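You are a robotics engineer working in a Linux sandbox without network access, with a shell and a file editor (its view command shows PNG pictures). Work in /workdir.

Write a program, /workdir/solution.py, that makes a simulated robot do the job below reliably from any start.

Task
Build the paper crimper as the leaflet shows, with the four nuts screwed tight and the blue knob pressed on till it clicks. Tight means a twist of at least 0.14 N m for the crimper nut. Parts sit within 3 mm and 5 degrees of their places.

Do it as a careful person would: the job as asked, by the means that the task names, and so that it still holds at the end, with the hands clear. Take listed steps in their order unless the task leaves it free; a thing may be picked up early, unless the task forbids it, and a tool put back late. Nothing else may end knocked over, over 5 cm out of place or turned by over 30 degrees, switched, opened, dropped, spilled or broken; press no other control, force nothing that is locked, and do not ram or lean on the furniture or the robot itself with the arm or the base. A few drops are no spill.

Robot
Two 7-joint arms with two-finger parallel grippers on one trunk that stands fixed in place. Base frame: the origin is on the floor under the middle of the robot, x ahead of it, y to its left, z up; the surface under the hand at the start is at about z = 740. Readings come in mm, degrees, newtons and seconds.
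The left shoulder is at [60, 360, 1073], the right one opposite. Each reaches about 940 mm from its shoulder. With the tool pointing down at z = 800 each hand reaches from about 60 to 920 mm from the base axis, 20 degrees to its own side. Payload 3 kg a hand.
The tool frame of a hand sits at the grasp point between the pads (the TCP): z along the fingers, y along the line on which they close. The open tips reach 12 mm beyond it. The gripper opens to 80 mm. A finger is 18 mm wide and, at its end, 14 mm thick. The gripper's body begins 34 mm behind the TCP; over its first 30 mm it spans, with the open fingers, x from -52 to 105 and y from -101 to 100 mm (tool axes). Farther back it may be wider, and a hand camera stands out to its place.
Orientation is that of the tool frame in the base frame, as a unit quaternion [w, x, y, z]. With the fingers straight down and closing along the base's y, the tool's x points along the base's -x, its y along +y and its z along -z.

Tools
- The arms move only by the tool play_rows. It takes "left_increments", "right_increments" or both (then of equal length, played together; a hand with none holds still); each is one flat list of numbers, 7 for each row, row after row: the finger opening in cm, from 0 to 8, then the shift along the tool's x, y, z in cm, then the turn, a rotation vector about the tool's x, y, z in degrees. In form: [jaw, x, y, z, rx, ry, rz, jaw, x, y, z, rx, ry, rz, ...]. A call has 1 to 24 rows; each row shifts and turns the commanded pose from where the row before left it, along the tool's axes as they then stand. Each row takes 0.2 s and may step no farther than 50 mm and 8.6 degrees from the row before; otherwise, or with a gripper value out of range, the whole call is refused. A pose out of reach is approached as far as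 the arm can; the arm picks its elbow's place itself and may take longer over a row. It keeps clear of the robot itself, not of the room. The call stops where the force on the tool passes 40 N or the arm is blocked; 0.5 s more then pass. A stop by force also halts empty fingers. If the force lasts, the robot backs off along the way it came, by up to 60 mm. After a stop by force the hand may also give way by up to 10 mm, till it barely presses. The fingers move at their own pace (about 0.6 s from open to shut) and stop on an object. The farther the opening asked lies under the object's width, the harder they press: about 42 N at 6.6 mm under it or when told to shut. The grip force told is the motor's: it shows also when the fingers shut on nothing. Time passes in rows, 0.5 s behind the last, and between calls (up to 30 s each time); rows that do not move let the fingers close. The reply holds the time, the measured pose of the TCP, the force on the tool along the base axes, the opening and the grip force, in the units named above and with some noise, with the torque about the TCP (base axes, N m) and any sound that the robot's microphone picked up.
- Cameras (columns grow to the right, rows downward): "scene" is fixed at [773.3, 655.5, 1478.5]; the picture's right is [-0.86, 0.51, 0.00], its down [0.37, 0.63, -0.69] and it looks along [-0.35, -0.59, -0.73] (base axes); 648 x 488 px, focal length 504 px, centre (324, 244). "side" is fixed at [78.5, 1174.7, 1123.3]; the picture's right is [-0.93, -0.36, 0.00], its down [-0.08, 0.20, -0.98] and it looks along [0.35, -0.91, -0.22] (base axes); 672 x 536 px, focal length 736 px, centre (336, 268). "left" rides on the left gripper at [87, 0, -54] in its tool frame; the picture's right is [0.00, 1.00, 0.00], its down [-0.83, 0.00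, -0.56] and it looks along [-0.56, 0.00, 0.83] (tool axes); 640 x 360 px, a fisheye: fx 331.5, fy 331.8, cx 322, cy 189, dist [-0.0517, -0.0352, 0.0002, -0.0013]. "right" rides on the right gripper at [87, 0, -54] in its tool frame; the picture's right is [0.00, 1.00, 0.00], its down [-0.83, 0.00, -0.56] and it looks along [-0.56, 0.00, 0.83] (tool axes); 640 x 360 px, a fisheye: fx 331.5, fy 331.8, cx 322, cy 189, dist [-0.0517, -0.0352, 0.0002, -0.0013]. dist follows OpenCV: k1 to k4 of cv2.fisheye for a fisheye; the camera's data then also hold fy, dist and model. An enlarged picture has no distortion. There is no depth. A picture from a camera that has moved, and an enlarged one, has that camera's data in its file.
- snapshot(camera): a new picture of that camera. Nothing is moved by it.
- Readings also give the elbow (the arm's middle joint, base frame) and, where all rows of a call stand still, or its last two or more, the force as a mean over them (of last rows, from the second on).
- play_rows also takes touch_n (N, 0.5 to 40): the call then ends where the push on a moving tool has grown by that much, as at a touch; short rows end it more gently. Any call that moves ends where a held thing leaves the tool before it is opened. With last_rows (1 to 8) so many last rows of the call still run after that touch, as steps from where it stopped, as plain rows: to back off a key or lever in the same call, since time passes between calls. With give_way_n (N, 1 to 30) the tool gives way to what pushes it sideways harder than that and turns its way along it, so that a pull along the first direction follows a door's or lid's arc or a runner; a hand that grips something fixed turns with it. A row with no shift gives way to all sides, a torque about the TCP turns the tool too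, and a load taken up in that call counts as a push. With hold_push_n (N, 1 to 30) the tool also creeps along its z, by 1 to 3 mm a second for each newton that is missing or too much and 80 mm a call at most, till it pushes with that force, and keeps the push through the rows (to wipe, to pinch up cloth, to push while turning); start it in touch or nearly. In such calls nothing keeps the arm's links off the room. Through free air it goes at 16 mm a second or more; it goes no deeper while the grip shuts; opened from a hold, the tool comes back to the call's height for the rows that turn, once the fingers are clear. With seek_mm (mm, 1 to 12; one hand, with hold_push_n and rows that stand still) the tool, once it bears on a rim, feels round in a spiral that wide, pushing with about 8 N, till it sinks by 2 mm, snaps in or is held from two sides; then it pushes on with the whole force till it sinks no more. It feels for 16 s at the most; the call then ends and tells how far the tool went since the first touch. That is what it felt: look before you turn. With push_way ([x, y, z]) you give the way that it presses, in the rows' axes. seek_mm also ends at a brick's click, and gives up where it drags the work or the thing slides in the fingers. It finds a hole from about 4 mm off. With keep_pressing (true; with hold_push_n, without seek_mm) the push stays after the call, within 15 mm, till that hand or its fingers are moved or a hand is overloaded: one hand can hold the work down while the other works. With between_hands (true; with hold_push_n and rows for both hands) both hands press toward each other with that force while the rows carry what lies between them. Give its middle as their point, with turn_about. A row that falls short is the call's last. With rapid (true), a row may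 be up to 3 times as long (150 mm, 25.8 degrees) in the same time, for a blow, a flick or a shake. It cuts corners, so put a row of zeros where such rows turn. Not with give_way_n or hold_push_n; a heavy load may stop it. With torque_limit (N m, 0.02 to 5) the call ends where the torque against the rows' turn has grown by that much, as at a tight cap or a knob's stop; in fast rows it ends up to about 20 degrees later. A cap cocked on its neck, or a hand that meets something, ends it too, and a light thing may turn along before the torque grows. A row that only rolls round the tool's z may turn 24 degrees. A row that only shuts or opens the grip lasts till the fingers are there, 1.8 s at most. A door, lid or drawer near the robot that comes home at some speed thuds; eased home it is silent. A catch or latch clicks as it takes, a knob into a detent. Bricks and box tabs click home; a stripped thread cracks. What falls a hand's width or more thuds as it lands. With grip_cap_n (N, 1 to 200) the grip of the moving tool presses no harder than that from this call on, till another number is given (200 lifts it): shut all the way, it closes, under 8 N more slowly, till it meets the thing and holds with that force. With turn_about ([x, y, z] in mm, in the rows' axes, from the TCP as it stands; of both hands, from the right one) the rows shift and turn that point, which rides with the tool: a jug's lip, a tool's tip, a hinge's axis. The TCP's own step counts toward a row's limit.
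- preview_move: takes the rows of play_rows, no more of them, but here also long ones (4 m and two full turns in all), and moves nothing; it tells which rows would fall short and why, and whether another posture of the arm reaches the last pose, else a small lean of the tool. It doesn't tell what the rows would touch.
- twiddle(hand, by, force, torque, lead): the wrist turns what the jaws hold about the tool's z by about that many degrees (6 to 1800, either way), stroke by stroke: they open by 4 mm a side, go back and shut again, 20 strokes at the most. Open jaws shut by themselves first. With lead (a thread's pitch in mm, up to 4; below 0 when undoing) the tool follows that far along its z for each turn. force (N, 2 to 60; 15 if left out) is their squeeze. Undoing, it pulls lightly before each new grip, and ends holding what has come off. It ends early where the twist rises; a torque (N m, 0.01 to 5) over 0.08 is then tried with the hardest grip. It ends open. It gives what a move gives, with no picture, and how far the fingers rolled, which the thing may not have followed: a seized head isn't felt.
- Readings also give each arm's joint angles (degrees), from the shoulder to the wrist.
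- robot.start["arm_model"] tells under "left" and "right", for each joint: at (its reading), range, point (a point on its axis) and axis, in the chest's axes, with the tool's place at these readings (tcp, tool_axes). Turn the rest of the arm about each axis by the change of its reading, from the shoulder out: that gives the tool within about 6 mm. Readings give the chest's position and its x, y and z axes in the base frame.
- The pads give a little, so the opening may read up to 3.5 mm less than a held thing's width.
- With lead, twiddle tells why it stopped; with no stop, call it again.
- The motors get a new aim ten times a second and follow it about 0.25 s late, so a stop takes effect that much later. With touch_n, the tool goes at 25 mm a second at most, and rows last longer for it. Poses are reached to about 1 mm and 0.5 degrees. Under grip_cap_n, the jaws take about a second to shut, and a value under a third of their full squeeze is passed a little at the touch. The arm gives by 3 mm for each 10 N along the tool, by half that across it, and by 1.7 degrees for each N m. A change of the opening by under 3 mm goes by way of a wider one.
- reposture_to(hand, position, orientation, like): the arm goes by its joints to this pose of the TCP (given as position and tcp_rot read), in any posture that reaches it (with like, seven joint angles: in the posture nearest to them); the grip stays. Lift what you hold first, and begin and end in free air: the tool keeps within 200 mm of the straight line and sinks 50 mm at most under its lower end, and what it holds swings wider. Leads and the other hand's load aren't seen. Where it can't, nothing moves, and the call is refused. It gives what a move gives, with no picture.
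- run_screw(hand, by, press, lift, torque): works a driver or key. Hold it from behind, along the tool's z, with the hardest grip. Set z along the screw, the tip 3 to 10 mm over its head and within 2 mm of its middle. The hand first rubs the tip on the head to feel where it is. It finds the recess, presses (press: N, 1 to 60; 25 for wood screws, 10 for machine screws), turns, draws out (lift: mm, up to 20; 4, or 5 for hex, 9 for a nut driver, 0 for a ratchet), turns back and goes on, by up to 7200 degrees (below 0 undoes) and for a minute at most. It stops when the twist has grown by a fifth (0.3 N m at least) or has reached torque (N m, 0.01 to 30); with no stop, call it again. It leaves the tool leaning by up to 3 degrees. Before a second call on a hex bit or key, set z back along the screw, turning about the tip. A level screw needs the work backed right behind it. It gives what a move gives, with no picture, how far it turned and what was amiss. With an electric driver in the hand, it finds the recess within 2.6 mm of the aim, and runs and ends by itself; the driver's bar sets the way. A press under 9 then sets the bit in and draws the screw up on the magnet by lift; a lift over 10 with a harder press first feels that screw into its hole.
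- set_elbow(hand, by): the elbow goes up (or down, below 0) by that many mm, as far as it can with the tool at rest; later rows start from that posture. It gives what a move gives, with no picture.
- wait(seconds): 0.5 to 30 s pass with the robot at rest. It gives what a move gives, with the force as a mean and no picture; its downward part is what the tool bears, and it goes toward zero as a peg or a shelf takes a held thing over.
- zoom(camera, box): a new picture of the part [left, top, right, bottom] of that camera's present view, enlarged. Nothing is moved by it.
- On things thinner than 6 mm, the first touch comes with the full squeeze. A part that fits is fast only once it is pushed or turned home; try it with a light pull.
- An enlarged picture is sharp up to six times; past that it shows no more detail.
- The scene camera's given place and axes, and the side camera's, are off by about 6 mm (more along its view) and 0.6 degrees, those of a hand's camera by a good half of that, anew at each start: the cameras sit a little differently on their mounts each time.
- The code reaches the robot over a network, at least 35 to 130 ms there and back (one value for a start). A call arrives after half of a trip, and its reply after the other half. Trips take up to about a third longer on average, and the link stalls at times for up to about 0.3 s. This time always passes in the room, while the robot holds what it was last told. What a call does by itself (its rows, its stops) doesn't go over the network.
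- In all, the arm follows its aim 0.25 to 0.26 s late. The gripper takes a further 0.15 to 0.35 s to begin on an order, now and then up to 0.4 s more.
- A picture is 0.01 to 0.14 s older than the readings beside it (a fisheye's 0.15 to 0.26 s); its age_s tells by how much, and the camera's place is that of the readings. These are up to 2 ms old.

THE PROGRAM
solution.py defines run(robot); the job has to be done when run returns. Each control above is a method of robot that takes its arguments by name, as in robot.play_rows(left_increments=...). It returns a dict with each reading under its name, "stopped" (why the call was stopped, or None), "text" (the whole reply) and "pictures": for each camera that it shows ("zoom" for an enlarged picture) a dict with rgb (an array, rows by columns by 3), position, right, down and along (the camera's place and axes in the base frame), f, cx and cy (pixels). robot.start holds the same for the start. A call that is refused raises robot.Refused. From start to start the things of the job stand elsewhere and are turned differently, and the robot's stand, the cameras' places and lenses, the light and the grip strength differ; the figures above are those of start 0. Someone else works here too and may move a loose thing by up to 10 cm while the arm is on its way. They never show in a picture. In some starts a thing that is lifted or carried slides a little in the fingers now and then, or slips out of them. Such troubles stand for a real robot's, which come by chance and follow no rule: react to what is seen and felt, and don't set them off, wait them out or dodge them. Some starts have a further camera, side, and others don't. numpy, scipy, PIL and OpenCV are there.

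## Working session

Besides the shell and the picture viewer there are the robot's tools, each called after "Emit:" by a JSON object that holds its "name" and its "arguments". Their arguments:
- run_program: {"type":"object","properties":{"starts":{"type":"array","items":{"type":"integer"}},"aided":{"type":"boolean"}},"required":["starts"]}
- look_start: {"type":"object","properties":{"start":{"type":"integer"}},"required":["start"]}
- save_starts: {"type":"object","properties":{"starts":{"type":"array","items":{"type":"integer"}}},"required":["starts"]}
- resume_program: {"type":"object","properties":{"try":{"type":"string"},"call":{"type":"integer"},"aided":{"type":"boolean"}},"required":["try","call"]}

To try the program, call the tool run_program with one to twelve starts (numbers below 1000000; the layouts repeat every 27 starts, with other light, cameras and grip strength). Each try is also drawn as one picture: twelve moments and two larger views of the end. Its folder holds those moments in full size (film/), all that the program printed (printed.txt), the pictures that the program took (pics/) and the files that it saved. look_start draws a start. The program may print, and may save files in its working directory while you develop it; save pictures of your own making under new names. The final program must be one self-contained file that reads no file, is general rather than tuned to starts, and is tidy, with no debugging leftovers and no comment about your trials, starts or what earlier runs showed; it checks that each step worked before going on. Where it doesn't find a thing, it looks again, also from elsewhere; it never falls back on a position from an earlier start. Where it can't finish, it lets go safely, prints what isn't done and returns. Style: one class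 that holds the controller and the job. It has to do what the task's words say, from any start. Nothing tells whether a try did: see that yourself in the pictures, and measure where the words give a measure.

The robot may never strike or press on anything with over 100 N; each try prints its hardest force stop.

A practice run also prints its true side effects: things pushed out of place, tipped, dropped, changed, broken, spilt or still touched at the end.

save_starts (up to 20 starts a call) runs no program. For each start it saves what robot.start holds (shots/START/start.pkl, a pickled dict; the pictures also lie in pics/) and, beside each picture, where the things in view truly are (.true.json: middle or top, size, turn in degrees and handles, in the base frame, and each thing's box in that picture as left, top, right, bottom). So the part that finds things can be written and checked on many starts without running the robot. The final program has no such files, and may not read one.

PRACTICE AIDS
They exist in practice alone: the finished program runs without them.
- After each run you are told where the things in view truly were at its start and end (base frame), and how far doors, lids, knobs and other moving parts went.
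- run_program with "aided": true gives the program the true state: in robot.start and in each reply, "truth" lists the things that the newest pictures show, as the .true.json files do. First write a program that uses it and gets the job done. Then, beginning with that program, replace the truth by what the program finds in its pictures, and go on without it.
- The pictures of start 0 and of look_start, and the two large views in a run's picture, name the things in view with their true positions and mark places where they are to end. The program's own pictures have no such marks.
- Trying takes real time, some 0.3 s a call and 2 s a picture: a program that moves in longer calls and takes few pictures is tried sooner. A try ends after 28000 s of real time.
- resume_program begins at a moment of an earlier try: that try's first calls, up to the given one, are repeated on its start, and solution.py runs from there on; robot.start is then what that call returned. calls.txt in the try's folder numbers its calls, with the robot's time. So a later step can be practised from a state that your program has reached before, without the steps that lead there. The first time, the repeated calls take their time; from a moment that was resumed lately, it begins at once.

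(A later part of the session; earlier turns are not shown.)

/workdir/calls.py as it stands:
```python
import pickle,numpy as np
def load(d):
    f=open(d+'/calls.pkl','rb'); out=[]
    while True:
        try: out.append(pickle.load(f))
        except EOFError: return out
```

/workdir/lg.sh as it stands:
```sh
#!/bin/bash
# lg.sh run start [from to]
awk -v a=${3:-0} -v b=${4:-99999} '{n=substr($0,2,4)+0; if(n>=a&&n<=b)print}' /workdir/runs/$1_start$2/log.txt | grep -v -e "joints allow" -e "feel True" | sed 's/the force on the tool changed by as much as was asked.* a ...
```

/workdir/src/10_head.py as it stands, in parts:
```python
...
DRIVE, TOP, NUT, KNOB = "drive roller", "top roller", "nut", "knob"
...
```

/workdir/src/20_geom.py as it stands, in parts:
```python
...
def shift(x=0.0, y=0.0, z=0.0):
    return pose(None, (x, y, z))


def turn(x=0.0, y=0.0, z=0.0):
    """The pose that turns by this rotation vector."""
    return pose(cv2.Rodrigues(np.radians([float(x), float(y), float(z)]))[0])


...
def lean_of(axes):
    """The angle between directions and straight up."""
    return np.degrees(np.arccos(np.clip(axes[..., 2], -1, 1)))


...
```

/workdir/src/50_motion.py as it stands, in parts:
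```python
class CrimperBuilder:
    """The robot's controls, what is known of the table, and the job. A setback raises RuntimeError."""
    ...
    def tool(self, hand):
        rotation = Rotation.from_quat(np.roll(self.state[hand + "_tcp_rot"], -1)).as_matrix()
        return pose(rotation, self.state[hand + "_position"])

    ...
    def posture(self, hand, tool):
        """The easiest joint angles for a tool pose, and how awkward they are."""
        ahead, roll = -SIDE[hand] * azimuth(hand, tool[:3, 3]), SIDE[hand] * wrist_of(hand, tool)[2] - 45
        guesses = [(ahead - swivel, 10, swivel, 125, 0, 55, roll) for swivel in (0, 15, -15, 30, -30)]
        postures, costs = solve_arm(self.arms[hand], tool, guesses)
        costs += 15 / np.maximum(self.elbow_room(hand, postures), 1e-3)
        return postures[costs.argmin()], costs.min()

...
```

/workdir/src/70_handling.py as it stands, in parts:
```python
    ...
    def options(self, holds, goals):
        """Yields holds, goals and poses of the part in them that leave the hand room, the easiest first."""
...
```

View /workdir/runs/018_start2/film.png

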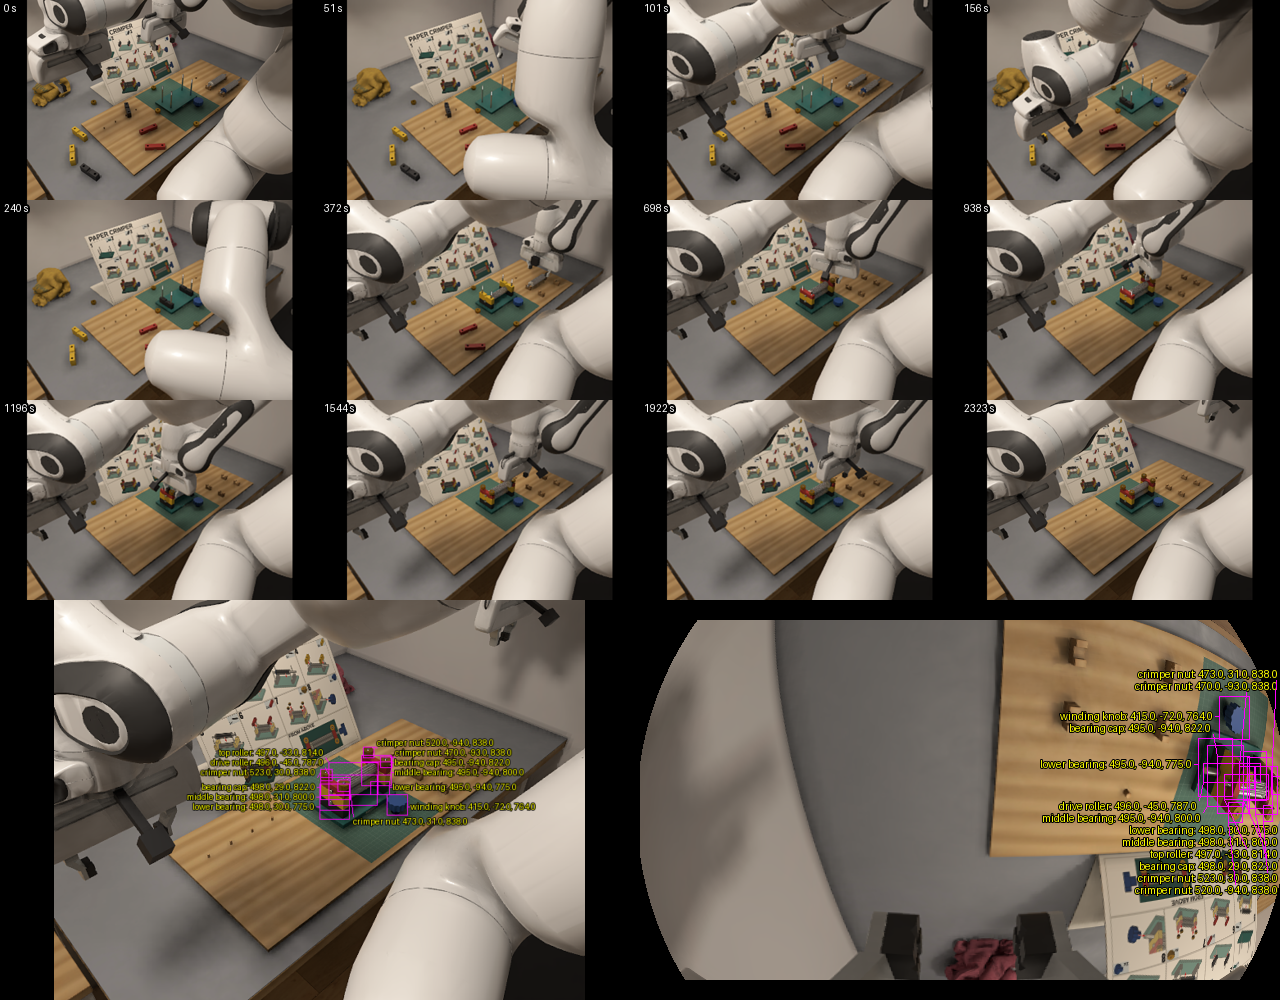

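```bash
cd /workdir; ./lg.sh 018 24 785 900 | grep -v "stops so far"; echo; ./lg.sh 018 7 840 990 | grep -v "stops so far"
```

```text
[ 785 1464.1] measure right base sc 0.49 d [ 0.4 0. -0. ] r [ 0. -0. 0.] -> [ 498.1 -129.5 748.7] head -0.7 lean 0.0 | err [ 1.1 0.5 -0.3] tyaw -91.0 ttilt 0
[ 786 1464.1] measure right nut sc 0.60 d [-1.4 -0.3 -0.7] r [ 0.1 -0.8 -0. ] -> [ 520.9 -192.1 838.4] head -0.7 lean 0.8 | err [-0.1 -0.1 0.4] tyaw -148.0 ttilt 0
[ 786 1464.1] height_in 1.3
[ 786 1464.1] STEP fill knob cpu 96 wall 2841
[ 796 1470.3] lying score 0.51 off 6.1
[ 796 1470.3] inspect knob [ 415. -159.] sc 1.00 -> [ 406.3 -154.2 766. ] head -16.0 lean 1.9 | err [-0.7 -0.2 2. ] tyaw -16.0 ttilt 0
[ 796 1470.3] choose none 0.2s
[ 798 1470.3] choose right w 40 cost 0.07 pick [ 406. -154.2 775.5 -0.9 0.3 -1.8 0. ] place [426.2 71.2 773.7 105.3 0. 0. -0. ] SPOT 0.6s
[ 801 1476.1] measure right knob sc 0.08 d [0.6 0.3 0.1] r [ 0.1 -0.2 -0.4] -> [ 406.9 -153.9 766.1] head -16.3 lean 2.0 | err [32.9 64.1 2.1] tyaw -14.0 ttilt 0
[ 802 1476.1] SETBACK the knob is no longer where it was
[ 802 1476.1] STEP fill knob cpu 100 wall 2870
[ 811 1481.7] inspect knob [ 415. -159.] sc 1.00 -> None
[ 821 1487.7] lying score 0.51 off 4.8
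[ 821 1487.7] inspect knob [ 379. -219.] sc 1.00 -> [ 372.8 -217.4 766.1] head 16.4 lean 1.3 | err [-1.2 0.6 2.1] tyaw -14.0 ttilt 0
[ 823 1487.7] choose right w 40 cost 0.95 pick [ 372.6 -218.5 775.3 91.7 30.7 -0.3 0. ] place [ 496.7 -239.3 787.7 -90.7 60. -0.8 0. ] seat 0.2s
[ 827 1496.7] measure right knob sc 0.72 d [ 0.8 -1.8 -0.9] r [-0. 0.8 0.1] -> [ 373.6 -219.2 765.1] head 16.5 lean 0.7 | err [-0.4 -1.2 1.1] tyaw -14.0 ttilt 0
[ 833 1504.7] picked gap 40.0
[ 841 1515.6] measure right base sc 0.48 d [-0.5 -0.1 0.1] r [ 0. -0. -0.1] -> [ 497.6 -129.6 748.8] head -0.9 lean 0.0 | err [ 0.6 0.4 -0.2] tyaw -91.0 ttilt 0
[ 842 1515.6] measure right knob sc 0.79 d [ 0. 0.7 -1.3] r [-0.1 -0. 0.1] -> [ 496.4 -254.3 880.2] head 179.3 lean 90.0 | err [ 0.4 -0.3 0.2] tyaw 179.0 ttilt 91
[ 843 1519.2] stopped: stopped in row 7 (right hand): the force on the tool passed its limit at [ 500.5 -268.7 803.6] F [-0.1 0.7 4.6]
[ 848 1528.9] stopped: stopped in row 15 (left hand): the force on the tool changed by as muc at [498.8 -45.5 792.9] F [-0.1 0.2 0.7]
[ 849 1529.9] stopped: stopped in row 2 (right hand): the force on the tool changed by as muc at [ 499.4 -268.4 803.1] F [ 1.2 -0.2 0.6]
[ 849 1529.9] feel False off [ 3.8 -6.9 14.7] rot [ 0.8 -0.3 0.5] F [ 1.2 -0.2 0.6]
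[ 849 1529.9] let_go gap 0.0 part [ 499.5 -260. 801.5] head 179.4 lean 90.8 | err [ 3.5 -1. 32.5] tyaw 180.0 ttilt 90
[ 855 1535.5] measure right knob sc 0.12 d [ 0.1 1.2 -0. ] r [ 0.1 -0.6 -0.3] -> [ 496.1 -230.9 786.7] head -1.2 lean 90.1 | err [ 0.1 28.1 17.7] tyaw 180.0 ttilt 90
[ 856 1535.5] measure right knob sc 0.27 d [ 0.3 -3.4 -0. ] r [-0. 5.4 0.5] -> [ 496.2 -243.5 786.7] head -0.3 lean 89.9 | err [ 0.2 15.5 17.7] tyaw 180.0 ttilt 90
[ 857 1535.5] measure right knob sc 0.27 d [ 0.4 4.6 -0. ] r [-0.2 5.9 0.5] -> [ 496.2 -243.5 786.6] head -0.3 lean 89.8 | err [ 0.2 15.5 17.6] tyaw 180.0 ttilt 90
[ 864 1547.4] measure right base sc 0.56 d [-0. 0.3 -0.1] r [-0. -0. 0.1] -> [ 497.6 -129.3 748.6] head -0.8 lean 0.0 | err [ 0.6 0.7 -0.4] tyaw -91.0 ttilt 0
[ 865 1547.4] measure right knob sc 0.18 d [-0. 1.9 -0. ] r [ 0.4 -0.9 -0.1] -> [ 496.2 -229.9 786.7] head -1.1 lean 90.5 | err [ 0.2 29.1 17.7] tyaw 180.0 ttilt 90
[ 866 1547.4] measure right knob sc 0.16 d [ 0.2 12. 0. ] r [0.7 1.7 0.2] -> [ 496.2 -227.8 786.7] head -0.7 lean 90.7 | err [ 0.2 31.2 17.7] tyaw 180.0 ttilt 90
[ 867 1547.4] measure right knob sc 0.25 d [0.7 1.9 0.4] r [ 0.5 -5.7 -0.4] -> [ 496.7 -245.9 787.1] head -1.4 lean 90.6 | err [ 0.7 13.1 18.1] tyaw 180.0 ttilt 90
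[ 870 1551.5] measure right base sc 0.56 d [-0.5 -0.6 0. ] r [-0. 0. -0.] -> [ 497.1 -130. 748.7] head -0.8 lean 0.0 | err [ 0.1 0. -0.3] tyaw -91.0 ttilt 0
[ 871 1551.5] measure right knob sc 0.09 d [0. 8.9 0.1] r [ 0.1 -8.9 0.2] -> [ 495.7 -223.5 786.8] head -0.6 lean 90.2 | err [-0.3 35.5 17.8] tyaw 180.0 ttilt 90
[ 872 1551.5] measure right knob sc 0.11 d [ 0.2 -0.2 0. ] r [ 0. -1.5 0.1] -> [ 495.8 -240.6 786.7] head -0.8 lean 90.1 | err [-0.2 18.4 17.7] tyaw 180.0 ttilt 90
[ 873 1551.5] measure right knob sc 0.21 d [ -0.1 -16. -0.2] r [ 1.2 14.2 -0.1] -> [ 495.4 -264.5 786.5] head -1.0 lean 91.0 | err [-0.6 -5.5 17.5] tyaw 180.0 ttilt 90
[ 877 1558.0] measure right base sc 0.52 d [0.4 0.4 0.1] r [ 0. -0. 0.] -> [ 497.5 -129.6 748.8] head -0.8 lean 0.0 | err [ 0.5 0.4 -0.2] tyaw -91.0 ttilt 0
[ 878 1558.0] measure right knob sc 0.10 d [0.2 1.3 0.1] r [ 0. 11.5 0.2] -> [ 496.3 -230.8 786.8] head -0.6 lean 89.9 | err [ 0.3 28.2 17.8] tyaw 180.0 ttilt 90
[ 879 1558.0] measure right knob sc 0.10 d [-0.4 -8.3 0. ] r [ 0.1 5. -0. ] -> [ 495.6 -248.4 786.7] head -0.8 lean 90.0 | err [-0.4 10.6 17.7] tyaw 180.0 ttilt 90
[ 880 1558.0] measure right knob sc 0.12 d [0.2 0.5 0.1] r [0.1 0.9 0.4] -> [ 496.1 -247.5 786.8] head -0.4 lean 90.1 | err [ 0.1 11.5 17.8] tyaw 180.0 ttilt 90
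[ 880 1558.0] SETBACK the knob is not seen in its place
[ 880 1558.0] STEP fill knob cpu 112 wall 3048
[ 880 1558.0] survey

[ 843 1586.2] lying score 0.52 off 4.5
[ 843 1586.2] inspect knob [567. -23.] sc 1.00 -> [556.3 -16.6 766.1] head -13.7 lean 2.2 | err [-0.7 0.4 2.1] tyaw 166.0 ttilt 0
[ 843 1586.2] choose none 0.0s
[ 843 1586.2] choose none 42.3s
[ 843 1586.2] choose none 0.1s
[ 843 1586.2] choose none 0.1s
[ 847 1622.2] choose left w 40 cost 0.17 pick [556.5 -16.7 775.5 1.4 0.4 12.9 -0. ] place [438.6 166.8 773.9 -75. 14.5 3.9 -0. ] SPOT 0.3s
[ 853 1629.9] measure left knob sc 0.10 d [-0.1 0.1 -0. ] r [ 0. 0. -0.4] -> [556.3 -16.5 766.1] head -14.1 lean 2.2 | err [-12.7 96.5 2.1] tyaw 164.0 ttilt 0
[ 854 1629.9] SETBACK the knob is no longer where it was
[ 854 1629.9] STEP fill knob cpu 151 wall 3293
[ 866 1643.9] inspect knob [563. -19.] sc 1.00 -> None
[ 876 1650.7] lying score 0.56 off 4.4
[ 876 1650.7] inspect knob [ 575. -115.] sc 0.99 -> [ 568.3 -112.4 765.6] head -15.5 lean 2.0 | err [-0.7 0.6 1.6] tyaw 164.0 ttilt 0
[ 876 1650.7] choose none 0.0s
[ 876 1650.7] choose none 46.5s
[ 876 1650.7] choose none 3.2s
[ 876 1650.7] choose none 0.2s
[ 878 1650.7] choose right w 40 cost 0.01 pick [ 568. -112.5 775.1 29.5 0.6 -1.9 0. ] place [438.5 167.3 773.9 165. -0. 0. 0. ] SPOT 0.3s
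[ 882 1684.7] measure right knob sc 0.79 d [-0.8 -1.1 0.9] r [-0.4 0.9 -0.5] -> [ 567.5 -113.5 766.6] head -16.0 lean 1.0 | err [-1.5 -0.5 2.6] tyaw 164.0 ttilt 0
[ 888 1693.5] picked gap 40.5
[ 897 1708.5] stopped: stopped in row 12 (right hand): the force on the tool changed by as mu at [439.7 166.4 776.3] F [-0.2 0.8 0.5]
[ 897 1708.5] feel False off [ 0.3 -0.7 6.3] rot [-0.2 -0.1 -0.1] F [-0.2 0.8 0.5]
[ 897 1708.5] let_go gap 40.3 part [438.8 166.6 766.7] head 119.9 lean 0.3 | err [ 1.8 -0.4 1.7] tyaw -61.0 ttilt 2
[ 913 1727.5] lying score 0.64 off 6.7
[ 913 1727.5] inspect knob [438.5 167.3] sc 1.10 -> [437. 166.6 766.5] head -0.6 lean 1.8 | err [-1. -0.4 2.5] tyaw -61.0 ttilt 0
[ 913 1727.5] choose none 0.1s
[ 913 1727.5] choose none 24.4s
[ 913 1727.5] choose none 5.5s
[ 913 1727.5] choose none 0.4s
[ 915 1727.5] choose left w 40 cost 0.03 pick [ 436.7 166.6 776. -105.6 0.2 -1.8 0. ] place [ 438.5 167.3 773.9 -105. -0. 0. 0. ] SPOT 0.5s
[ 919 1763.6] measure left knob sc 0.79 d [1.4 1.8 0.7] r [-0.9 1.6 0.1] -> [438.5 168.4 767.2] head -0.4 lean 0.7 | err [0.5 1.4 3.2] tyaw -61.0 ttilt 0
[ 925 1771.6] picked gap 40.1
[ 929 1777.7] stopped: stopped in row 13 (left hand): the force on the tool changed by as muc at [440.9 166.5 777.3] F [ 0.1 0. -0.4]
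[ 929 1777.7] feel False off [ 2.5 -0.3 6.8] rot [-0.2 -0.1 -0.1] F [ 0.1 0. -0.4]
[ 929 1777.7] let_go gap 40.1 part [441.1 167. 767.2] head -0.1 lean 0.2 | err [1.1 3. 2.2] tyaw -60.0 ttilt 1
[ 941 1789.5] lying score 0.59 off 5.1
[ 941 1789.5] inspect knob [438.5 167.3] sc 1.10 -> [439.6 164.4 765.9] head -0.0 lean 1.8 | err [-0.4 0.4 1.9] tyaw -60.0 ttilt 0
[ 941 1789.5] choose none 0.1s
[ 941 1789.5] choose none 28.0s
[ 941 1789.5] choose none 5.4s
[ 941 1789.5] choose none 0.4s
[ 943 1789.5] choose left w 40 cost 0.03 pick [439.3 164.4 775.4 -45. 0.2 -1.8 0. ] place [438.5 167.3 773.9 -45. -0. 0. 0. ] SPOT 0.4s
[ 946 1823.2] measure left knob sc 0.81 d [-1. 1.2 1. ] r [-0.6 0.8 0.1] -> [438.6 165.6 766.9] head 0.0 lean 1.0 | err [-1.4 1.6 2.9] tyaw -60.0 ttilt 0
[ 952 1832.0] picked gap 40.0
[ 956 1838.0] stopped: stopped in row 13 (left hand): the force on the tool changed by as muc at [439.4 165.6 776.3] F [-0.4 -0.1 -0.1]
[ 956 1838.0] feel False off [ 0.4 -1.3 6.4] rot [-0.2 0.2 0.1] F [-0.4 -0.1 -0.1]
[ 956 1838.0] let_go gap 40.0 part [438.9 166. 766.9] head 0.1 lean 0.3 | err [-1.1 1. 1.9] tyaw -59.0 ttilt 2
[ 968 1847.3] lying score 0.61 off 5.4
[ 968 1847.3] inspect knob [438.5 167.3] sc 1.10 -> [439.1 164.7 766.2] head 0.9 lean 1.7 | err [-0.9 -0.3 2.2] tyaw -59.0 ttilt 0
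[ 968 1847.3] choose none 0.1s
[ 968 1847.3] choose none 29.3s
[ 968 1847.3] choose none 6.6s
[ 968 1847.3] choose none 0.5s
[ 970 1847.3] choose left w 40 cost 0.03 pick [438.8 164.7 775.7 -14.1 -0.1 -1.7 0. ] place [438.5 167.3 773.9 -15. -0. 0. 0. ] SPOT 0.6s
[ 974 1881.1] measure left knob sc 0.86 d [-1. 0.5 0.6] r [ 0. 0.7 -0. ] -> [438.1 165.2 766.9] head 0.9 lean 1.0 | err [-1.9 0.2 2.9] tyaw -59.0 ttilt 0
[ 980 1889.2] picked gap 40.3
[ 984 1895.3] stopped: stopped in row 13 (left hand): the force on the tool changed by as muc at [437.8 167.5 775.7] F [0.1 0.7 0.9]
[ 984 1895.3] feel False off [-0.3 0.1 6.3] rot [ 0.2 -0. 0.1] F [0.1 0.7 0.9]
[ 984 1895.3] let_go gap 40.3 part [438.2 167.4 766.8] head 0.1 lean 0.2 | err [-1.8 0.4 1.8] tyaw -60.0 ttilt 1
[ 986 1898.3] SETBACK no knob can be taken up
[ 986 1898.3] STEP fill knob cpu 325 wall 3774
```

```bash
cd /workdir; grep -e surveyed -e "sightings knob" -e calibrated runs/018_start7/log.txt | cut -c1-260; grep -e surveyed -e "sightings knob" runs/018_start24/log.txt | cut -c1-260; ls runs/018_start24/pics | sed -n '1,3p;$p'; grep -n "" runs/018_start24/calls.txt | sed -n '838,850p' | cut -c1-200; python - <<'E'
from calls import load
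import numpy as np
np.set_printoptions(precision=1,suppress=True,linewidth=200)
for n,name,k,r in load('runs/018_start24'):
    if 838<=n<=849: print(n,name,{a:b for a,b in k.items() if 'incr' not in a},r['right_position'],r['right_force'],r['right_finger_gap'],r['right_joint angles'],r['stopped'], r['text'].split('\n')[-1][:200] if n==843 else '')
    if n==843: print(np.reshape(k['right_increments'],(-1,7))); print(r['text'])
E
```

```text
[  24   26.3] surveyed base [448.5 -31.4 749. ] head -0.3 lean 0.0 | err [ 0.5 -1.4  0. ] tyaw -90.0 ttilt 0 board [453.5 -32.7 749. ] leaflet [618.7 -55.5 740. ]
[  24   26.3]   sightings knob 567,-23 1.00
[  62   75.9] calibrated left [ 1.8 -4.3 -3. ] [ 0.  1. -0.] base [448.3 -29.9 749.2] head 0.1 lean 0.0 | err [0.3 0.1 0.2] tyaw -90.0 ttilt 0
[ 100  117.0] calibrated right [1.4 0.2 0.7] [-0.  1. -2.] base [448.  -30.1 748.9] head 0.0 lean 0.0 | err [ 0.  -0.1 -0.1] tyaw -90.0 ttilt 0
[1145 2204.0] surveyed base [446.6 -29.9 749.1] head -1.0 lean 0.0 | err [0.6 0.1 0.1] tyaw -91.0 ttilt 0 board [448.4 -30.1 749. ] leaflet [613.7 -49.5 740. ]
[1145 2204.0]   sightings knob 443,169 0.97
[1459 2849.1] surveyed base [446.5 -30.  749.1] head -1.0 lean 0.0 | err [0.5 0.  0.1] tyaw -91.0 ttilt 0 board [448.4 -30.1 749.1] leaflet [613.5 -57.7 740.1]
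[1459 2849.1]   sightings knob 435,177 1.00
[  25   25.4] surveyed base [ 493.9 -129.8  749. ] head 0.4 lean 0.0 | err [-4.1  0.2  0. ] tyaw -90.0 ttilt 0 board [ 492.3 -128.5  749. ] leaflet [ 657.9 -118.3  740. ]
[  25   25.4]   sightings knob 415,-159 1.00; 419,-163 0.76
[ 904 1582.5] surveyed base [ 497.6 -129.5  748.7] head -0.7 lean 0.0 | err [ 0.6  0.5 -0.3] tyaw -91.0 ttilt 0 board [ 497.8 -130.   748.7] leaflet [ 663.5 -119.8  739.7]
[ 904 1582.5]   sightings knob 499,-263 0.84; 503,-263 0.81
[ 951 1642.8] surveyed base [ 497.3 -129.8  748.7] head -0.9 lean 0.0 | err [ 0.3  0.2 -0.3] tyaw -91.0 ttilt 0 board [ 497.9 -130.1  748.7] leaflet [ 663.4 -122.4  739.7]
[ 951 1642.8]   sightings knob 
[ 987 1691.9] surveyed base [ 497.4 -129.6  748.7] head -0.7 lean 0.0 | err [ 0.4  0.4 -0.3] tyaw -91.0 ttilt 0 board [ 497.9 -130.3  748.7] leaflet [ 663.5 -121.   739.7]
[ 987 1691.9]   sightings knob 
[1015 1732.3] surveyed base [ 497.7 -129.6  748.7] head -0.7 lean 0.0 | err [ 0.7  0.4 -0.3] tyaw -91.0 ttilt 0 board [ 497.9 -130.1  748.7] leaflet [ 663.5 -120.   739.7]
[1015 1732.3]   sightings knob 
[1041 1769.7] surveyed base [ 497.3 -129.5  748.7] head -0.9 lean 0.0 | err [ 0.3  0.5 -0.3] tyaw -91.0 ttilt 0 board [ 497.8 -130.1  748.7] leaflet [ 663.2 -122.5  739.7]
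[1041 1769.7]   sightings knob 
[1068 1810.2] surveyed base [ 497.4 -129.7  748.7] head -0.7 lean 0.0 | err [ 0.4  0.3 -0.3] tyaw -91.0 ttilt 0 board [ 497.7 -130.2  748.7] leaflet [ 663.3 -121.5  739.7]
[1068 1810.2]   sightings knob 
[1096 1852.5] surveyed base [ 497.5 -129.6  748.7] head -0.8 lean 0.0 | err [ 0.5  0.4 -0.3] tyaw -91.0 ttilt 0 board [ 497.8 -130.1  748.7] leaflet [ 663.4 -119.8  739.7]
[1096 1852.5]   sightings knob 
[1121 1885.5] surveyed base [ 497.1 -129.6  748.7] head -0.9 lean 0.0 | err [ 0.1  0.4 -0.3] tyaw -91.0 ttilt 0 board [ 497.7 -130.1  748.7] leaflet [ 662.9 -122.1  739.7]
[1121 1885.5]   sightings knob 
[1146 1923.6] surveyed base [ 497.5 -129.7  748.7] head -0.8 lean 0.0 | err [ 0.5  0.3 -0.3] tyaw -91.0 ttilt 0 board [ 497.8 -130.2  748.7] leaflet [ 663.5 -121.3  739.7]
[1146 1923.6]   sightings knob 
[1176 1962.7] surveyed base [ 497.7 -129.6  748.7] head -0.7 lean 0.0 | err [ 0.7  0.4 -0.3] tyaw -91.0 ttilt 0 board [ 497.8 -130.1  748.7] leaflet [ 663.5 -120.4  739.7]
[1176 1962.7]   sightings knob 
[1201 1997.3] surveyed base [ 497.3 -129.8  748.7] head -0.9 lean 0.0 | err [ 0.3  0.2 -0.3] tyaw -91.0 ttilt 0 board [ 497.8 -130.1  748.7] leaflet [ 663.2 -122.6  739.7]
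[1201 1997.3]   sightings knob 
[1226 2034.8] surveyed base [ 497.3 -129.7  748.7] head -0.7 lean 0.0 | err [ 0.3  0.3 -0.3] tyaw -91.0 ttilt 0 board [ 497.6 -130.3  748.7] leaflet [ 663.2 -120.8  739.7]
[1226 2034.8]   sightings knob 
[1255 2072.6] surveyed base [ 497.6 -129.4  748.7] head -0.7 lean 0.0 | err [ 0.6  0.6 -0.3] tyaw -91.0 ttilt 0 board [ 497.8 -129.9  748.7] leaflet [ 663.4 -119.9  739.7]
[1255 2072.6]   sightings knob 
[1281 2110.0] surveyed base [ 497.3 -129.6  748.7] head -0.9 lean 0.0 | err [ 0.3  0.4 -0.3] tyaw -91.0 ttilt 0 board [ 497.8 -130.2  748.7] leaflet [ 663.3 -122.7  739.7]
[1281 2110.0]   sightings knob 
[1308 2146.2] surveyed base [ 497.4 -129.8  748.7] head -0.8 lean 0.0 | err [ 0.4  0.2 -0.3] tyaw -91.0 ttilt 0 board [ 497.9 -130.3  748.7] leaflet [ 663.4 -121.5  739.7]
[1308 2146.2]   sightings knob 
[1336 2184.4] surveyed base [ 497.4 -129.5  748.7] head -0.7 lean 0.0 | err [ 0.4  0.5 -0.3] tyaw -91.0 ttilt 0 board [ 497.8 -130.   748.7] leaflet [ 663.4 -120.5  739.7]
[1336 2184.4]   sightings knob 
[1363 2222.8] surveyed base [ 497.2 -129.7  748.7] head -1.0 lean 0.0 | err [ 0.2  0.3 -0.3] tyaw -91.0 ttilt 0 board [ 497.6 -130.2  748.7] leaflet [ 662.6 -122.5  739.7]
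[1363 2222.8]   sightings knob 
000_left.json
000_left.png
000_right.json
996_right.png
838:838 1514.1 s play_rows
839:839 1514.9 s play_rows
840:840 1515.6 s play_rows
841:841 1515.7 s zoom
842:842 1516.2 s zoom
843:843 1519.2 s play_rows
844:844 1521.5 s play_rows
845:845 1523.5 s play_rows
846:846 1524.7 s reposture_to
847:847 1525.4 s play_rows
848:848 1528.9 s play_rows
849:849 1529.9 s play_rows
850:850 1531.5 s play_rows
838 play_rows {} [496.2, -262.7, 882.8] [-0.1, -0.4, 0.9] 40.0 [-5.8, 13.2, -0.5, 140.9, 71.4, 65.8, 28.4] None 
839 play_rows {} [496.3, -262.7, 881.9] [0.9, 0.3, -0.3] 40.0 [-5.8, 13.3, -0.5, 140.8, 71.4, 65.7, 28.4] None 
840 play_rows {} [496.3, -262.7, 881.9] [-0.2, -0.2, 0.3] 40.0 [-5.8, 13.3, -0.5, 140.8, 71.4, 65.7, 28.4] None 
843 play_rows {} [500.5, -268.7, 803.6] [-0.1, 0.7, 4.6] 0.0 [-6.9, 27.0, 0.0, 135.3, 74.7, 64.4, 19.2] stopped in row 7 (right hand): the force on the tool passed its limit at 45 N (the readings are from after the stop); the commanded pose is now the measured one stopped in row 7 (right hand): the force on the tool passed its limit at 45 N (the readings are from after the stop); the commanded pose is now the measured one
[[ 0.  -1.2 -0.   0.6 -0.   0.   0. ]
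 [ 0.  -1.2 -0.   0.6 -0.   0.   0. ]
 [ 0.  -1.2 -0.   0.6 -0.   0.   0. ]
 [ 0.  -1.2 -0.   0.6 -0.   0.   0. ]
 [ 0.  -1.2 -0.   0.6 -0.   0.   0. ]
 [ 0.  -1.2 -0.   0.6 -0.   0.   0. ]
 [ 0.  -1.2 -0.   0.6 -0.   0.   0. ]]
t: 1519.2
left_position: [402.1, 482.0, 1020.7]
left_tcp_rot: [-0.002, 0.002, 1.0, -0.001]
left_force: [0.0, -0.1, 0.4]
left_wrist_torque: [-0.03, -0.01, 0.01]
left_finger_gap: 31.0
left_grasp_force: 0.1
left_joint angles: [-13.6, -29.4, -6.1, 155.6, -3.7, 54.0, -16.9]
left_elbow: [-20.0, 348.4, 1389.2]
right_position: [500.5, -268.7, 803.6]
right_tcp_rot: [-0.356, 0.61, 0.608, 0.362]
right_force: [-0.1, 0.7, 4.6]
right_wrist_torque: [0.06, 0.0, -0.01]
right_finger_gap: 0.0
right_grasp_force: 22.8
right_joint angles: [-6.9, 27.0, 0.0, 135.3, 74.7, 64.4, 19.2]
right_elbow: [273.7, -387.5, 1319.2]
right joints allow a turn about the tool's z of: [100.0, -230.0]
chest position: [-0.1, 0.0, 1072.9]
chest axes: [[1.0, 0.0, 0.0001], [0.0, 1.0, -0.0001], [-0.0001, 0.0001, 1.0]]
stops so far: 1, the hardest at 45 N
stopped in row 7 (right hand): the force on the tool passed its limit at 45 N (the readings are from after the stop); the commanded pose is now the measured one
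844 play_rows {} [499.6, -268.5, 803.9] [-0.8, -0.5, -0.1] 0.0 [-6.8, 26.9, 0.0, 135.5, 74.7, 64.2, 19.3] None 
845 play_rows {} [499.6, -268.5, 804.0] [-0.1, 0.2, 1.0] 0.0 [-6.8, 26.8, 0.0, 135.5, 74.7, 64.2, 19.3] None 
846 reposture_to {'hand': 'left', 'position': [503.1, -23.8, 839.8], 'orientation': [-0.354, -0.607, 0.619, -0.352], 'like': [31.22738254872596, 27.358263458366427, 0.0, 126.0431936365296, 102.64770119862202, 49.97868578469306, 30.29185167474905]} [499.7, -268.7, 803.9] [0.3, -0.4, -0.9] 0.0 [-6.8, 26.8, 0.0, 135.5, 74.7, 64.2, 19.3] None 
847 play_rows {} [499.6, -268.4, 804.0] [-0.7, 0.2, -0.2] 0.0 [-6.8, 26.8, 0.0, 135.5, 74.7, 64.2, 19.3] None 
848 play_rows {'touch_n': 3} [499.7, -268.6, 803.9] [1.1, 0.0, 0.6] 0.0 [-6.8, 26.8, 0.0, 135.5, 74.7, 64.2, 19.3] stopped in row 15 (left hand): the force on the tool changed by as much as was asked; the commanded pose now lies on the row's line, as far along as the tool got 
849 play_rows {'touch_n': 4.0} [499.4, -268.4, 803.1] [1.2, -0.2, 0.6] 0.0 [-6.8, 26.9, 0.1, 135.5, 74.7, 64.1, 19.2] stopped in row 2 (right hand): the force on the tool changed by as much as was asked; the commanded pose now lies on the row's line, as far along as the tool got 
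```

```bash
cd /workdir; ls runs/018_start24/pics | grep png | awk -F_ '$1>=805 && $1<=905' | tr '\n' ' '; python - <<'E'
import cv2,numpy as np,glob
fs=['841_zoom','862_right','886_right','891_right']
import os
L=sorted([f for f in glob.glob('runs/018_start24/pics/*.png') if 800<=int(os.path.basename(f).split('_')[0])<=915 and 'zoom' not in f],key=lambda f:int(os.path.basename(f).split('_')[0]))
print(L)
E
```

```text
805_zoom.png 806_zoom.png 819_zoom.png 820_zoom.png 833_zoom.png 834_zoom.png 844_zoom.png 845_zoom.png 849_right.png 850_zoom.png 854_right.png 855_zoom.png 860_zoom.png 861_right.png 865_right.png 866_zoom.png 869_right.png 870_zoom.png 875_right.png 876_zoom.png 879_right.png 880_zoom.png 887_zoom.png 901_zoom.png 902_zoom.png ['runs/018_start24/pics/849_right.png', 'runs/018_start24/pics/854_right.png', 'runs/018_start24/pics/861_right.png', 'runs/018_start24/pics/865_right.png', 'runs/018_start24/pics/869_right.png', 'runs/018_start24/pics/875_right.png', 'runs/018_start24/pics/879_right.png']
```

View /workdir/runs/018_start24/film.png

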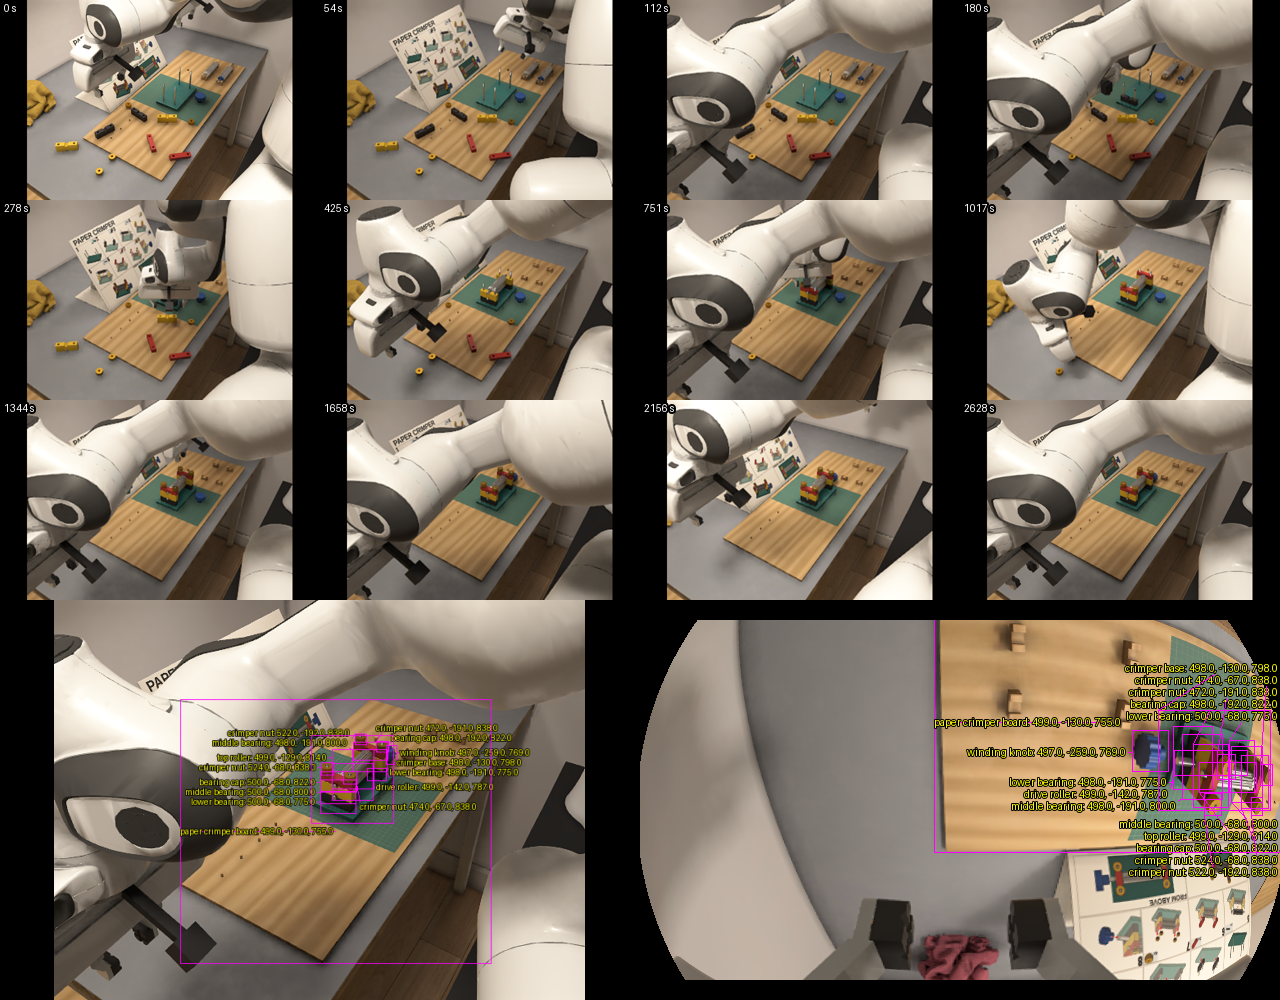

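```bash
cd /workdir; export OPENBLAS_NUM_THREADS=1; for n in 0 3 8 12 15 18 22 1 21; do grep "choose.* w 40" runs/018_start$n/log.txt | cut -c15-200 | sed "s/^/$n /"; done; ./lg.sh 018 24 904 950 | grep -v "stops so far"; cat > t_knob.py <<'E'
import glob,pickle,time
exec(''.join(open(f).read() for f in sorted(glob.glob('/workdir/src/[1-8]*.py'))))
np.set_printoptions(precision=2,suppress=True,linewidth=170)
d=pickle.load(open('shots/7/start.pkl','rb'))
b=CrimperBuilder(SimpleNamespace(start=d))
for head in (0,-1):
    b.base=shift(446.6,-29.9,749.1)@turn(z=head); b.board=shift(448.4,-30.1,749); b.leaflet=shift(613.7,-49.5,740)
    for s in b.seats[:-1]: s.filled=True
    seat=b.seats[-1]; goals=[SimpleNamespace(frame=b.base@seat.frame,seat=seat,cost=0,neighbours=[])]
    for xy in ((438,167),(380,130),(340,-100),(330,-150),(480,-230)):
      for ang in (0,10,20):
        holds=b.holds(KNOB,shift(*xy,764.5)@turn(z=ang))
        o=list(islice(b.options(holds,goals),30))
        print(head,xy,ang,len(holds),len(o),[(round(h.cost,2),round(float(lean_of(-h.tool[:3,2]))),round(b.posture('right',h.tool)[1],2)) for h,g,f in o[:4]])
E
python t_knob.py
```

```text
0  choose right w 40 cost 0.48 pick [ 635.5 -202.7  775.5   75.9   28.9   -9.     0. ] place [ 545.1 -189.1  787.9  -91.    60.    -1.1    0. ] seat 0.2s
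3  choose right w 40 cost 0.02 pick [ 566.8 -107.8  776.    18.3    0.2   -1.3    0. ] place [432.6 169.9 774.1 105.    0.    0.   -0. ] SPOT 0.5s
3  choose right w 40 cost 0.56 pick [433.5 169.8 775.2 165.4   7.6  27.3  -0. ] place [ 445.3 -140.6  788.3  -90.2   60.    -0.2    0. ] seat 0.3s
8  choose right w 40 cost 0.49 pick [ 685.1 -288.7  775.    95.5   29.9    1.2   -0. ] place [ 645.5 -139.   788.2  -90.3   60.    -0.3    0. ] seat 0.2s
12  choose right w 40 cost 0.50 pick [ 501.1 -286.3  774.6   91.9   30.4   -0.8    0. ] place [ 446.  -139.5  787.8  -90.    60.     0.    -0. ] seat 0.2s
12  choose right w 40 cost 0.53 pick [ 482.9 -155.9  774.3   -5.1   13.3   22.9   -0. ] place [ 446.  -141.6  789.1  -89.9   60.     0.1   -0. ] seat 0.1s
15  choose right w 40 cost 0.49 pick [ 560.4 -310.2  775.6   84.    30.    -4.4    0. ] place [ 447.1 -139.9  787.8  -89.4   60.     0.6   -0. ] seat 0.2s
18  choose right w 40 cost 1.21 pick [ 477.1   95.8  775.7 -114.8  -27.5   10.6    0. ] place [ 494.7 -139.2  788.2  -90.6   60.    -0.6    0. ] seat 0.2s
22  choose right w 40 cost 0.01 pick [ 607.5 -277.7  775.2    0.8    0.5   -1.9    0. ] place [428.6  72.8 773.7  75.1   0.    0.   -0. ] SPOT 0.5s
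22  choose right w 40 cost 0.45 pick [431.1  72.3 775.3 135.2  21.2  19.5  -0. ] place [ 496.  -239.7  788.1  -90.5   60.    -0.5    0. ] seat 0.3s
1  choose right w 40 cost 0.05 pick [636.9 -60.9 775.5  25.7   0.7  -2.1   0. ] place [431.9 176.9 774.3  45.   -0.    0.    0. ] SPOT 0.5s
1  choose right w 40 cost 0.51 pick [429.6 177.3 775.  104.9  29.    5.9  -0. ] place [546.4 -89.2 788.  -90.   60.   -0.    0. ] seat 0.2s
21  choose right w 40 cost 1.05 pick [ 572.4 -239.3  774.6   37.1   18.2  -25.8    0. ] place [ 444.9 -187.2  787.9  -90.6   60.    -0.6    0. ] seat 0.2s
[ 904 1582.5] surveyed base [ 497.6 -129.5 748.7] head -0.7 lean 0.0 | err [ 0.6 0.5 -0.3] tyaw -91.0 ttilt 0 board [ 497.8 -130. 748.7] leaflet [ 663.5 -119.8 739.7]
[ 904 1582.5] sightings knob 499,-263 0.84; 503,-263 0.81
[ 918 1605.1] inspect knob [ 499. -263.] sc 0.84 -> None
[ 928 1614.7] inspect knob [ 499. -267.] sc 0.87 -> None
[ 928 1614.7] survey
0 (438, 167) 0 120 8 [(np.float64(0.63), 30, np.float64(0.25)), (np.float64(0.73), 30, np.float64(0.75)), (np.float64(0.85), 30, np.float64(0.33)), (np.float64(1.01), 30, np.float64(0.43))]
0 (438, 167) 10 116 7 [(np.float64(0.7), 30, np.float64(0.27)), (np.float64(0.92), 30, np.float64(0.36)), (np.float64(1.03), 30, np.float64(0.47)), (np.float64(1.04), 30, np.float64(0.76))]
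0 (438, 167) 20 114 7 [(np.float64(0.77), 30, np.float64(0.3)), (np.float64(0.87), 30, np.float64(0.8)), (np.float64(0.97), 30, np.float64(0.4)), (np.float64(1.15), 30, np.float64(0.52))]
0 (380, 130) 0 78 6 [(np.float64(0.78), 30, np.float64(2.04)), (np.float64(0.9), 30, np.float64(0.29)), (np.float64(1.25), 30, np.float64(0.43)), (np.float64(1.3), 30, np.float64(1.04))]
0 (380, 130) 10 80 5 [(np.float64(1.0), 30, np.float64(0.32)), (np.float64(1.11), 30, np.float64(1.1)), (np.float64(1.4), 30, np.float64(0.51)), (np.float64(1.73), 30, np.float64(2.43))]
0 (380, 130) 20 84 6 [(np.float64(0.81), 30, np.float64(0.27)), (np.float64(0.94), 30, np.float64(1.38)), (np.float64(1.12), 30, np.float64(0.36)), (np.float64(1.5), 30, np.float64(1.22))]
0 (340, -100) 0 62 4 [(np.float64(1.09), 30, np.float64(5000.35)), (np.float64(1.19), 30, np.float64(5000.27)), (np.float64(1.82), 30, np.float64(5000.2)), (np.float64(2.01), 30, np.float64(inf))]
0 (340, -100) 10 58 5 [(np.float64(1.0), 30, np.float64(5000.3)), (np.float64(1.24), 30, np.float64(5000.38)), (np.float64(1.54), 30, np.float64(inf)), (np.float64(1.59), 30, np.float64(5000.23))]
0 (340, -100) 20 64 5 [(np.float64(0.96), 30, np.float64(5000.32)), (np.float64(1.17), 30, np.float64(0.62)), (np.float64(1.39), 30, np.float64(5000.25)), (np.float64(1.78), 30, np.float64(inf))]
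0 (330, -150) 0 82 6 [(np.float64(0.91), 30, np.float64(0.55)), (np.float64(1.18), 30, np.float64(5000.29)), (np.float64(1.52), 30, np.float64(0.59)), (np.float64(1.77), 30, np.float64(5000.24))]
0 (330, -150) 10 80 6 [(np.float64(0.76), 30, np.float64(0.52)), (np.float64(1.3), 30, np.float64(0.58)), (np.float64(1.4), 30, np.float64(5000.3)), (np.float64(1.55), 30, np.float64(5000.26))]
0 (330, -150) 20 80 5 [(np.float64(1.09), 30, np.float64(0.57)), (np.float64(1.34), 30, np.float64(5000.27)), (np.float64(1.62), 30, np.float64(5000.31)), (np.float64(1.75), 30, np.float64(0.59))]
0 (480, -230) 0 116 8 [(np.float64(0.49), 30, np.float64(0.45)), (np.float64(0.5), 30, np.float64(0.35)), (np.float64(0.59), 30, np.float64(0.28)), (np.float64(0.72), 30, np.float64(5000.4))]
0 (480, -230) 10 114 7 [(np.float64(0.47), 30, np.float64(0.41)), (np.float64(0.53), 30, np.float64(0.32)), (np.float64(0.64), 30, np.float64(0.26)), (np.float64(0.82), 30, np.float64(0.26))]
0 (480, -230) 20 122 9 [(np.float64(0.48), 30, np.float64(0.38)), (np.float64(0.56), 30, np.float64(0.3)), (np.float64(0.69), 30, np.float64(0.25)), (np.float64(0.86), 30, np.float64(5000.35))]
-1 (438, 167) 0 120 8 [(np.float64(0.63), 30, np.float64(0.25)), (np.float64(0.73), 30, np.float64(0.75)), (np.float64(0.85), 30, np.float64(0.33)), (np.float64(1.01), 30, np.float64(0.43))]
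-1 (438, 167) 10 116 7 [(np.float64(0.7), 30, np.float64(0.27)), (np.float64(0.92), 30, np.float64(0.36)), (np.float64(1.03), 30, np.float64(0.47)), (np.float64(1.04), 30, np.float64(0.76))]
-1 (438, 167) 20 114 7 [(np.float64(0.77), 30, np.float64(0.3)), (np.float64(0.87), 30, np.float64(0.8)), (np.float64(0.97), 30, np.float64(0.4)), (np.float64(1.15), 30, np.float64(0.52))]
-1 (380, 130) 0 78 6 [(np.float64(0.78), 30, np.float64(2.04)), (np.float64(0.9), 30, np.float64(0.29)), (np.float64(1.25), 30, np.float64(0.43)), (np.float64(1.3), 30, np.float64(1.04))]
-1 (380, 130) 10 82 5 [(np.float64(1.0), 30, np.float64(0.32)), (np.float64(1.11), 30, np.float64(1.1)), (np.float64(1.4), 30, np.float64(0.51)), (np.float64(1.73), 30, np.float64(2.43))]
-1 (380, 130) 20 84 6 [(np.float64(0.81), 30, np.float64(0.27)), (np.float64(0.94), 30, np.float64(1.38)), (np.float64(1.12), 30, np.float64(0.36)), (np.float64(1.5), 30, np.float64(1.22))]
-1 (340, -100) 0 62 4 [(np.float64(1.09), 30, np.float64(5000.35)), (np.float64(1.19), 30, np.float64(5000.27)), (np.float64(1.82), 30, np.float64(5000.2)), (np.float64(2.01), 30, np.float64(inf))]
-1 (340, -100) 10 58 5 [(np.float64(1.0), 30, np.float64(5000.3)), (np.float64(1.24), 30, np.float64(5000.38)), (np.float64(1.54), 30, np.float64(inf)), (np.float64(1.59), 30, np.float64(5000.23))]
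-1 (340, -100) 20 60 5 [(np.float64(0.96), 30, np.float64(5000.32)), (np.float64(1.17), 30, np.float64(0.62)), (np.float64(1.39), 30, np.float64(5000.25)), (np.float64(1.78), 30, np.float64(inf))]
-1 (330, -150) 0 82 6 [(np.float64(0.91), 30, np.float64(0.55)), (np.float64(1.18), 30, np.float64(5000.29)), (np.float64(1.52), 30, np.float64(0.59)), (np.float64(1.77), 30, np.float64(5000.24))]
-1 (330, -150) 10 80 6 [(np.float64(0.76), 30, np.float64(0.52)), (np.float64(1.3), 30, np.float64(0.58)), (np.float64(1.4), 30, np.float64(5000.3)), (np.float64(1.55), 30, np.float64(5000.26))]
-1 (330, -150) 20 80 5 [(np.float64(1.09), 30, np.float64(0.57)), (np.float64(1.34), 30, np.float64(5000.27)), (np.float64(1.62), 30, np.float64(5000.31)), (np.float64(1.75), 30, np.float64(0.59))]
-1 (480, -230) 0 116 8 [(np.float64(0.49), 30, np.float64(0.45)), (np.float64(0.5), 30, np.float64(0.35)), (np.float64(0.59), 30, np.float64(0.28)), (np.float64(0.72), 30, np.float64(5000.4))]
-1 (480, -230) 10 114 7 [(np.float64(0.47), 30, np.float64(0.41)), (np.float64(0.53), 30, np.float64(0.32)), (np.float64(0.64), 30, np.float64(0.26)), (np.float64(0.82), 30, np.float64(0.26))]
-1 (480, -230) 20 122 9 [(np.float64(0.48), 30, np.float64(0.38)), (np.float64(0.56), 30, np.float64(0.3)), (np.float64(0.69), 30, np.float64(0.25)), (np.float64(0.86), 30, np.float64(5000.35))]
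```

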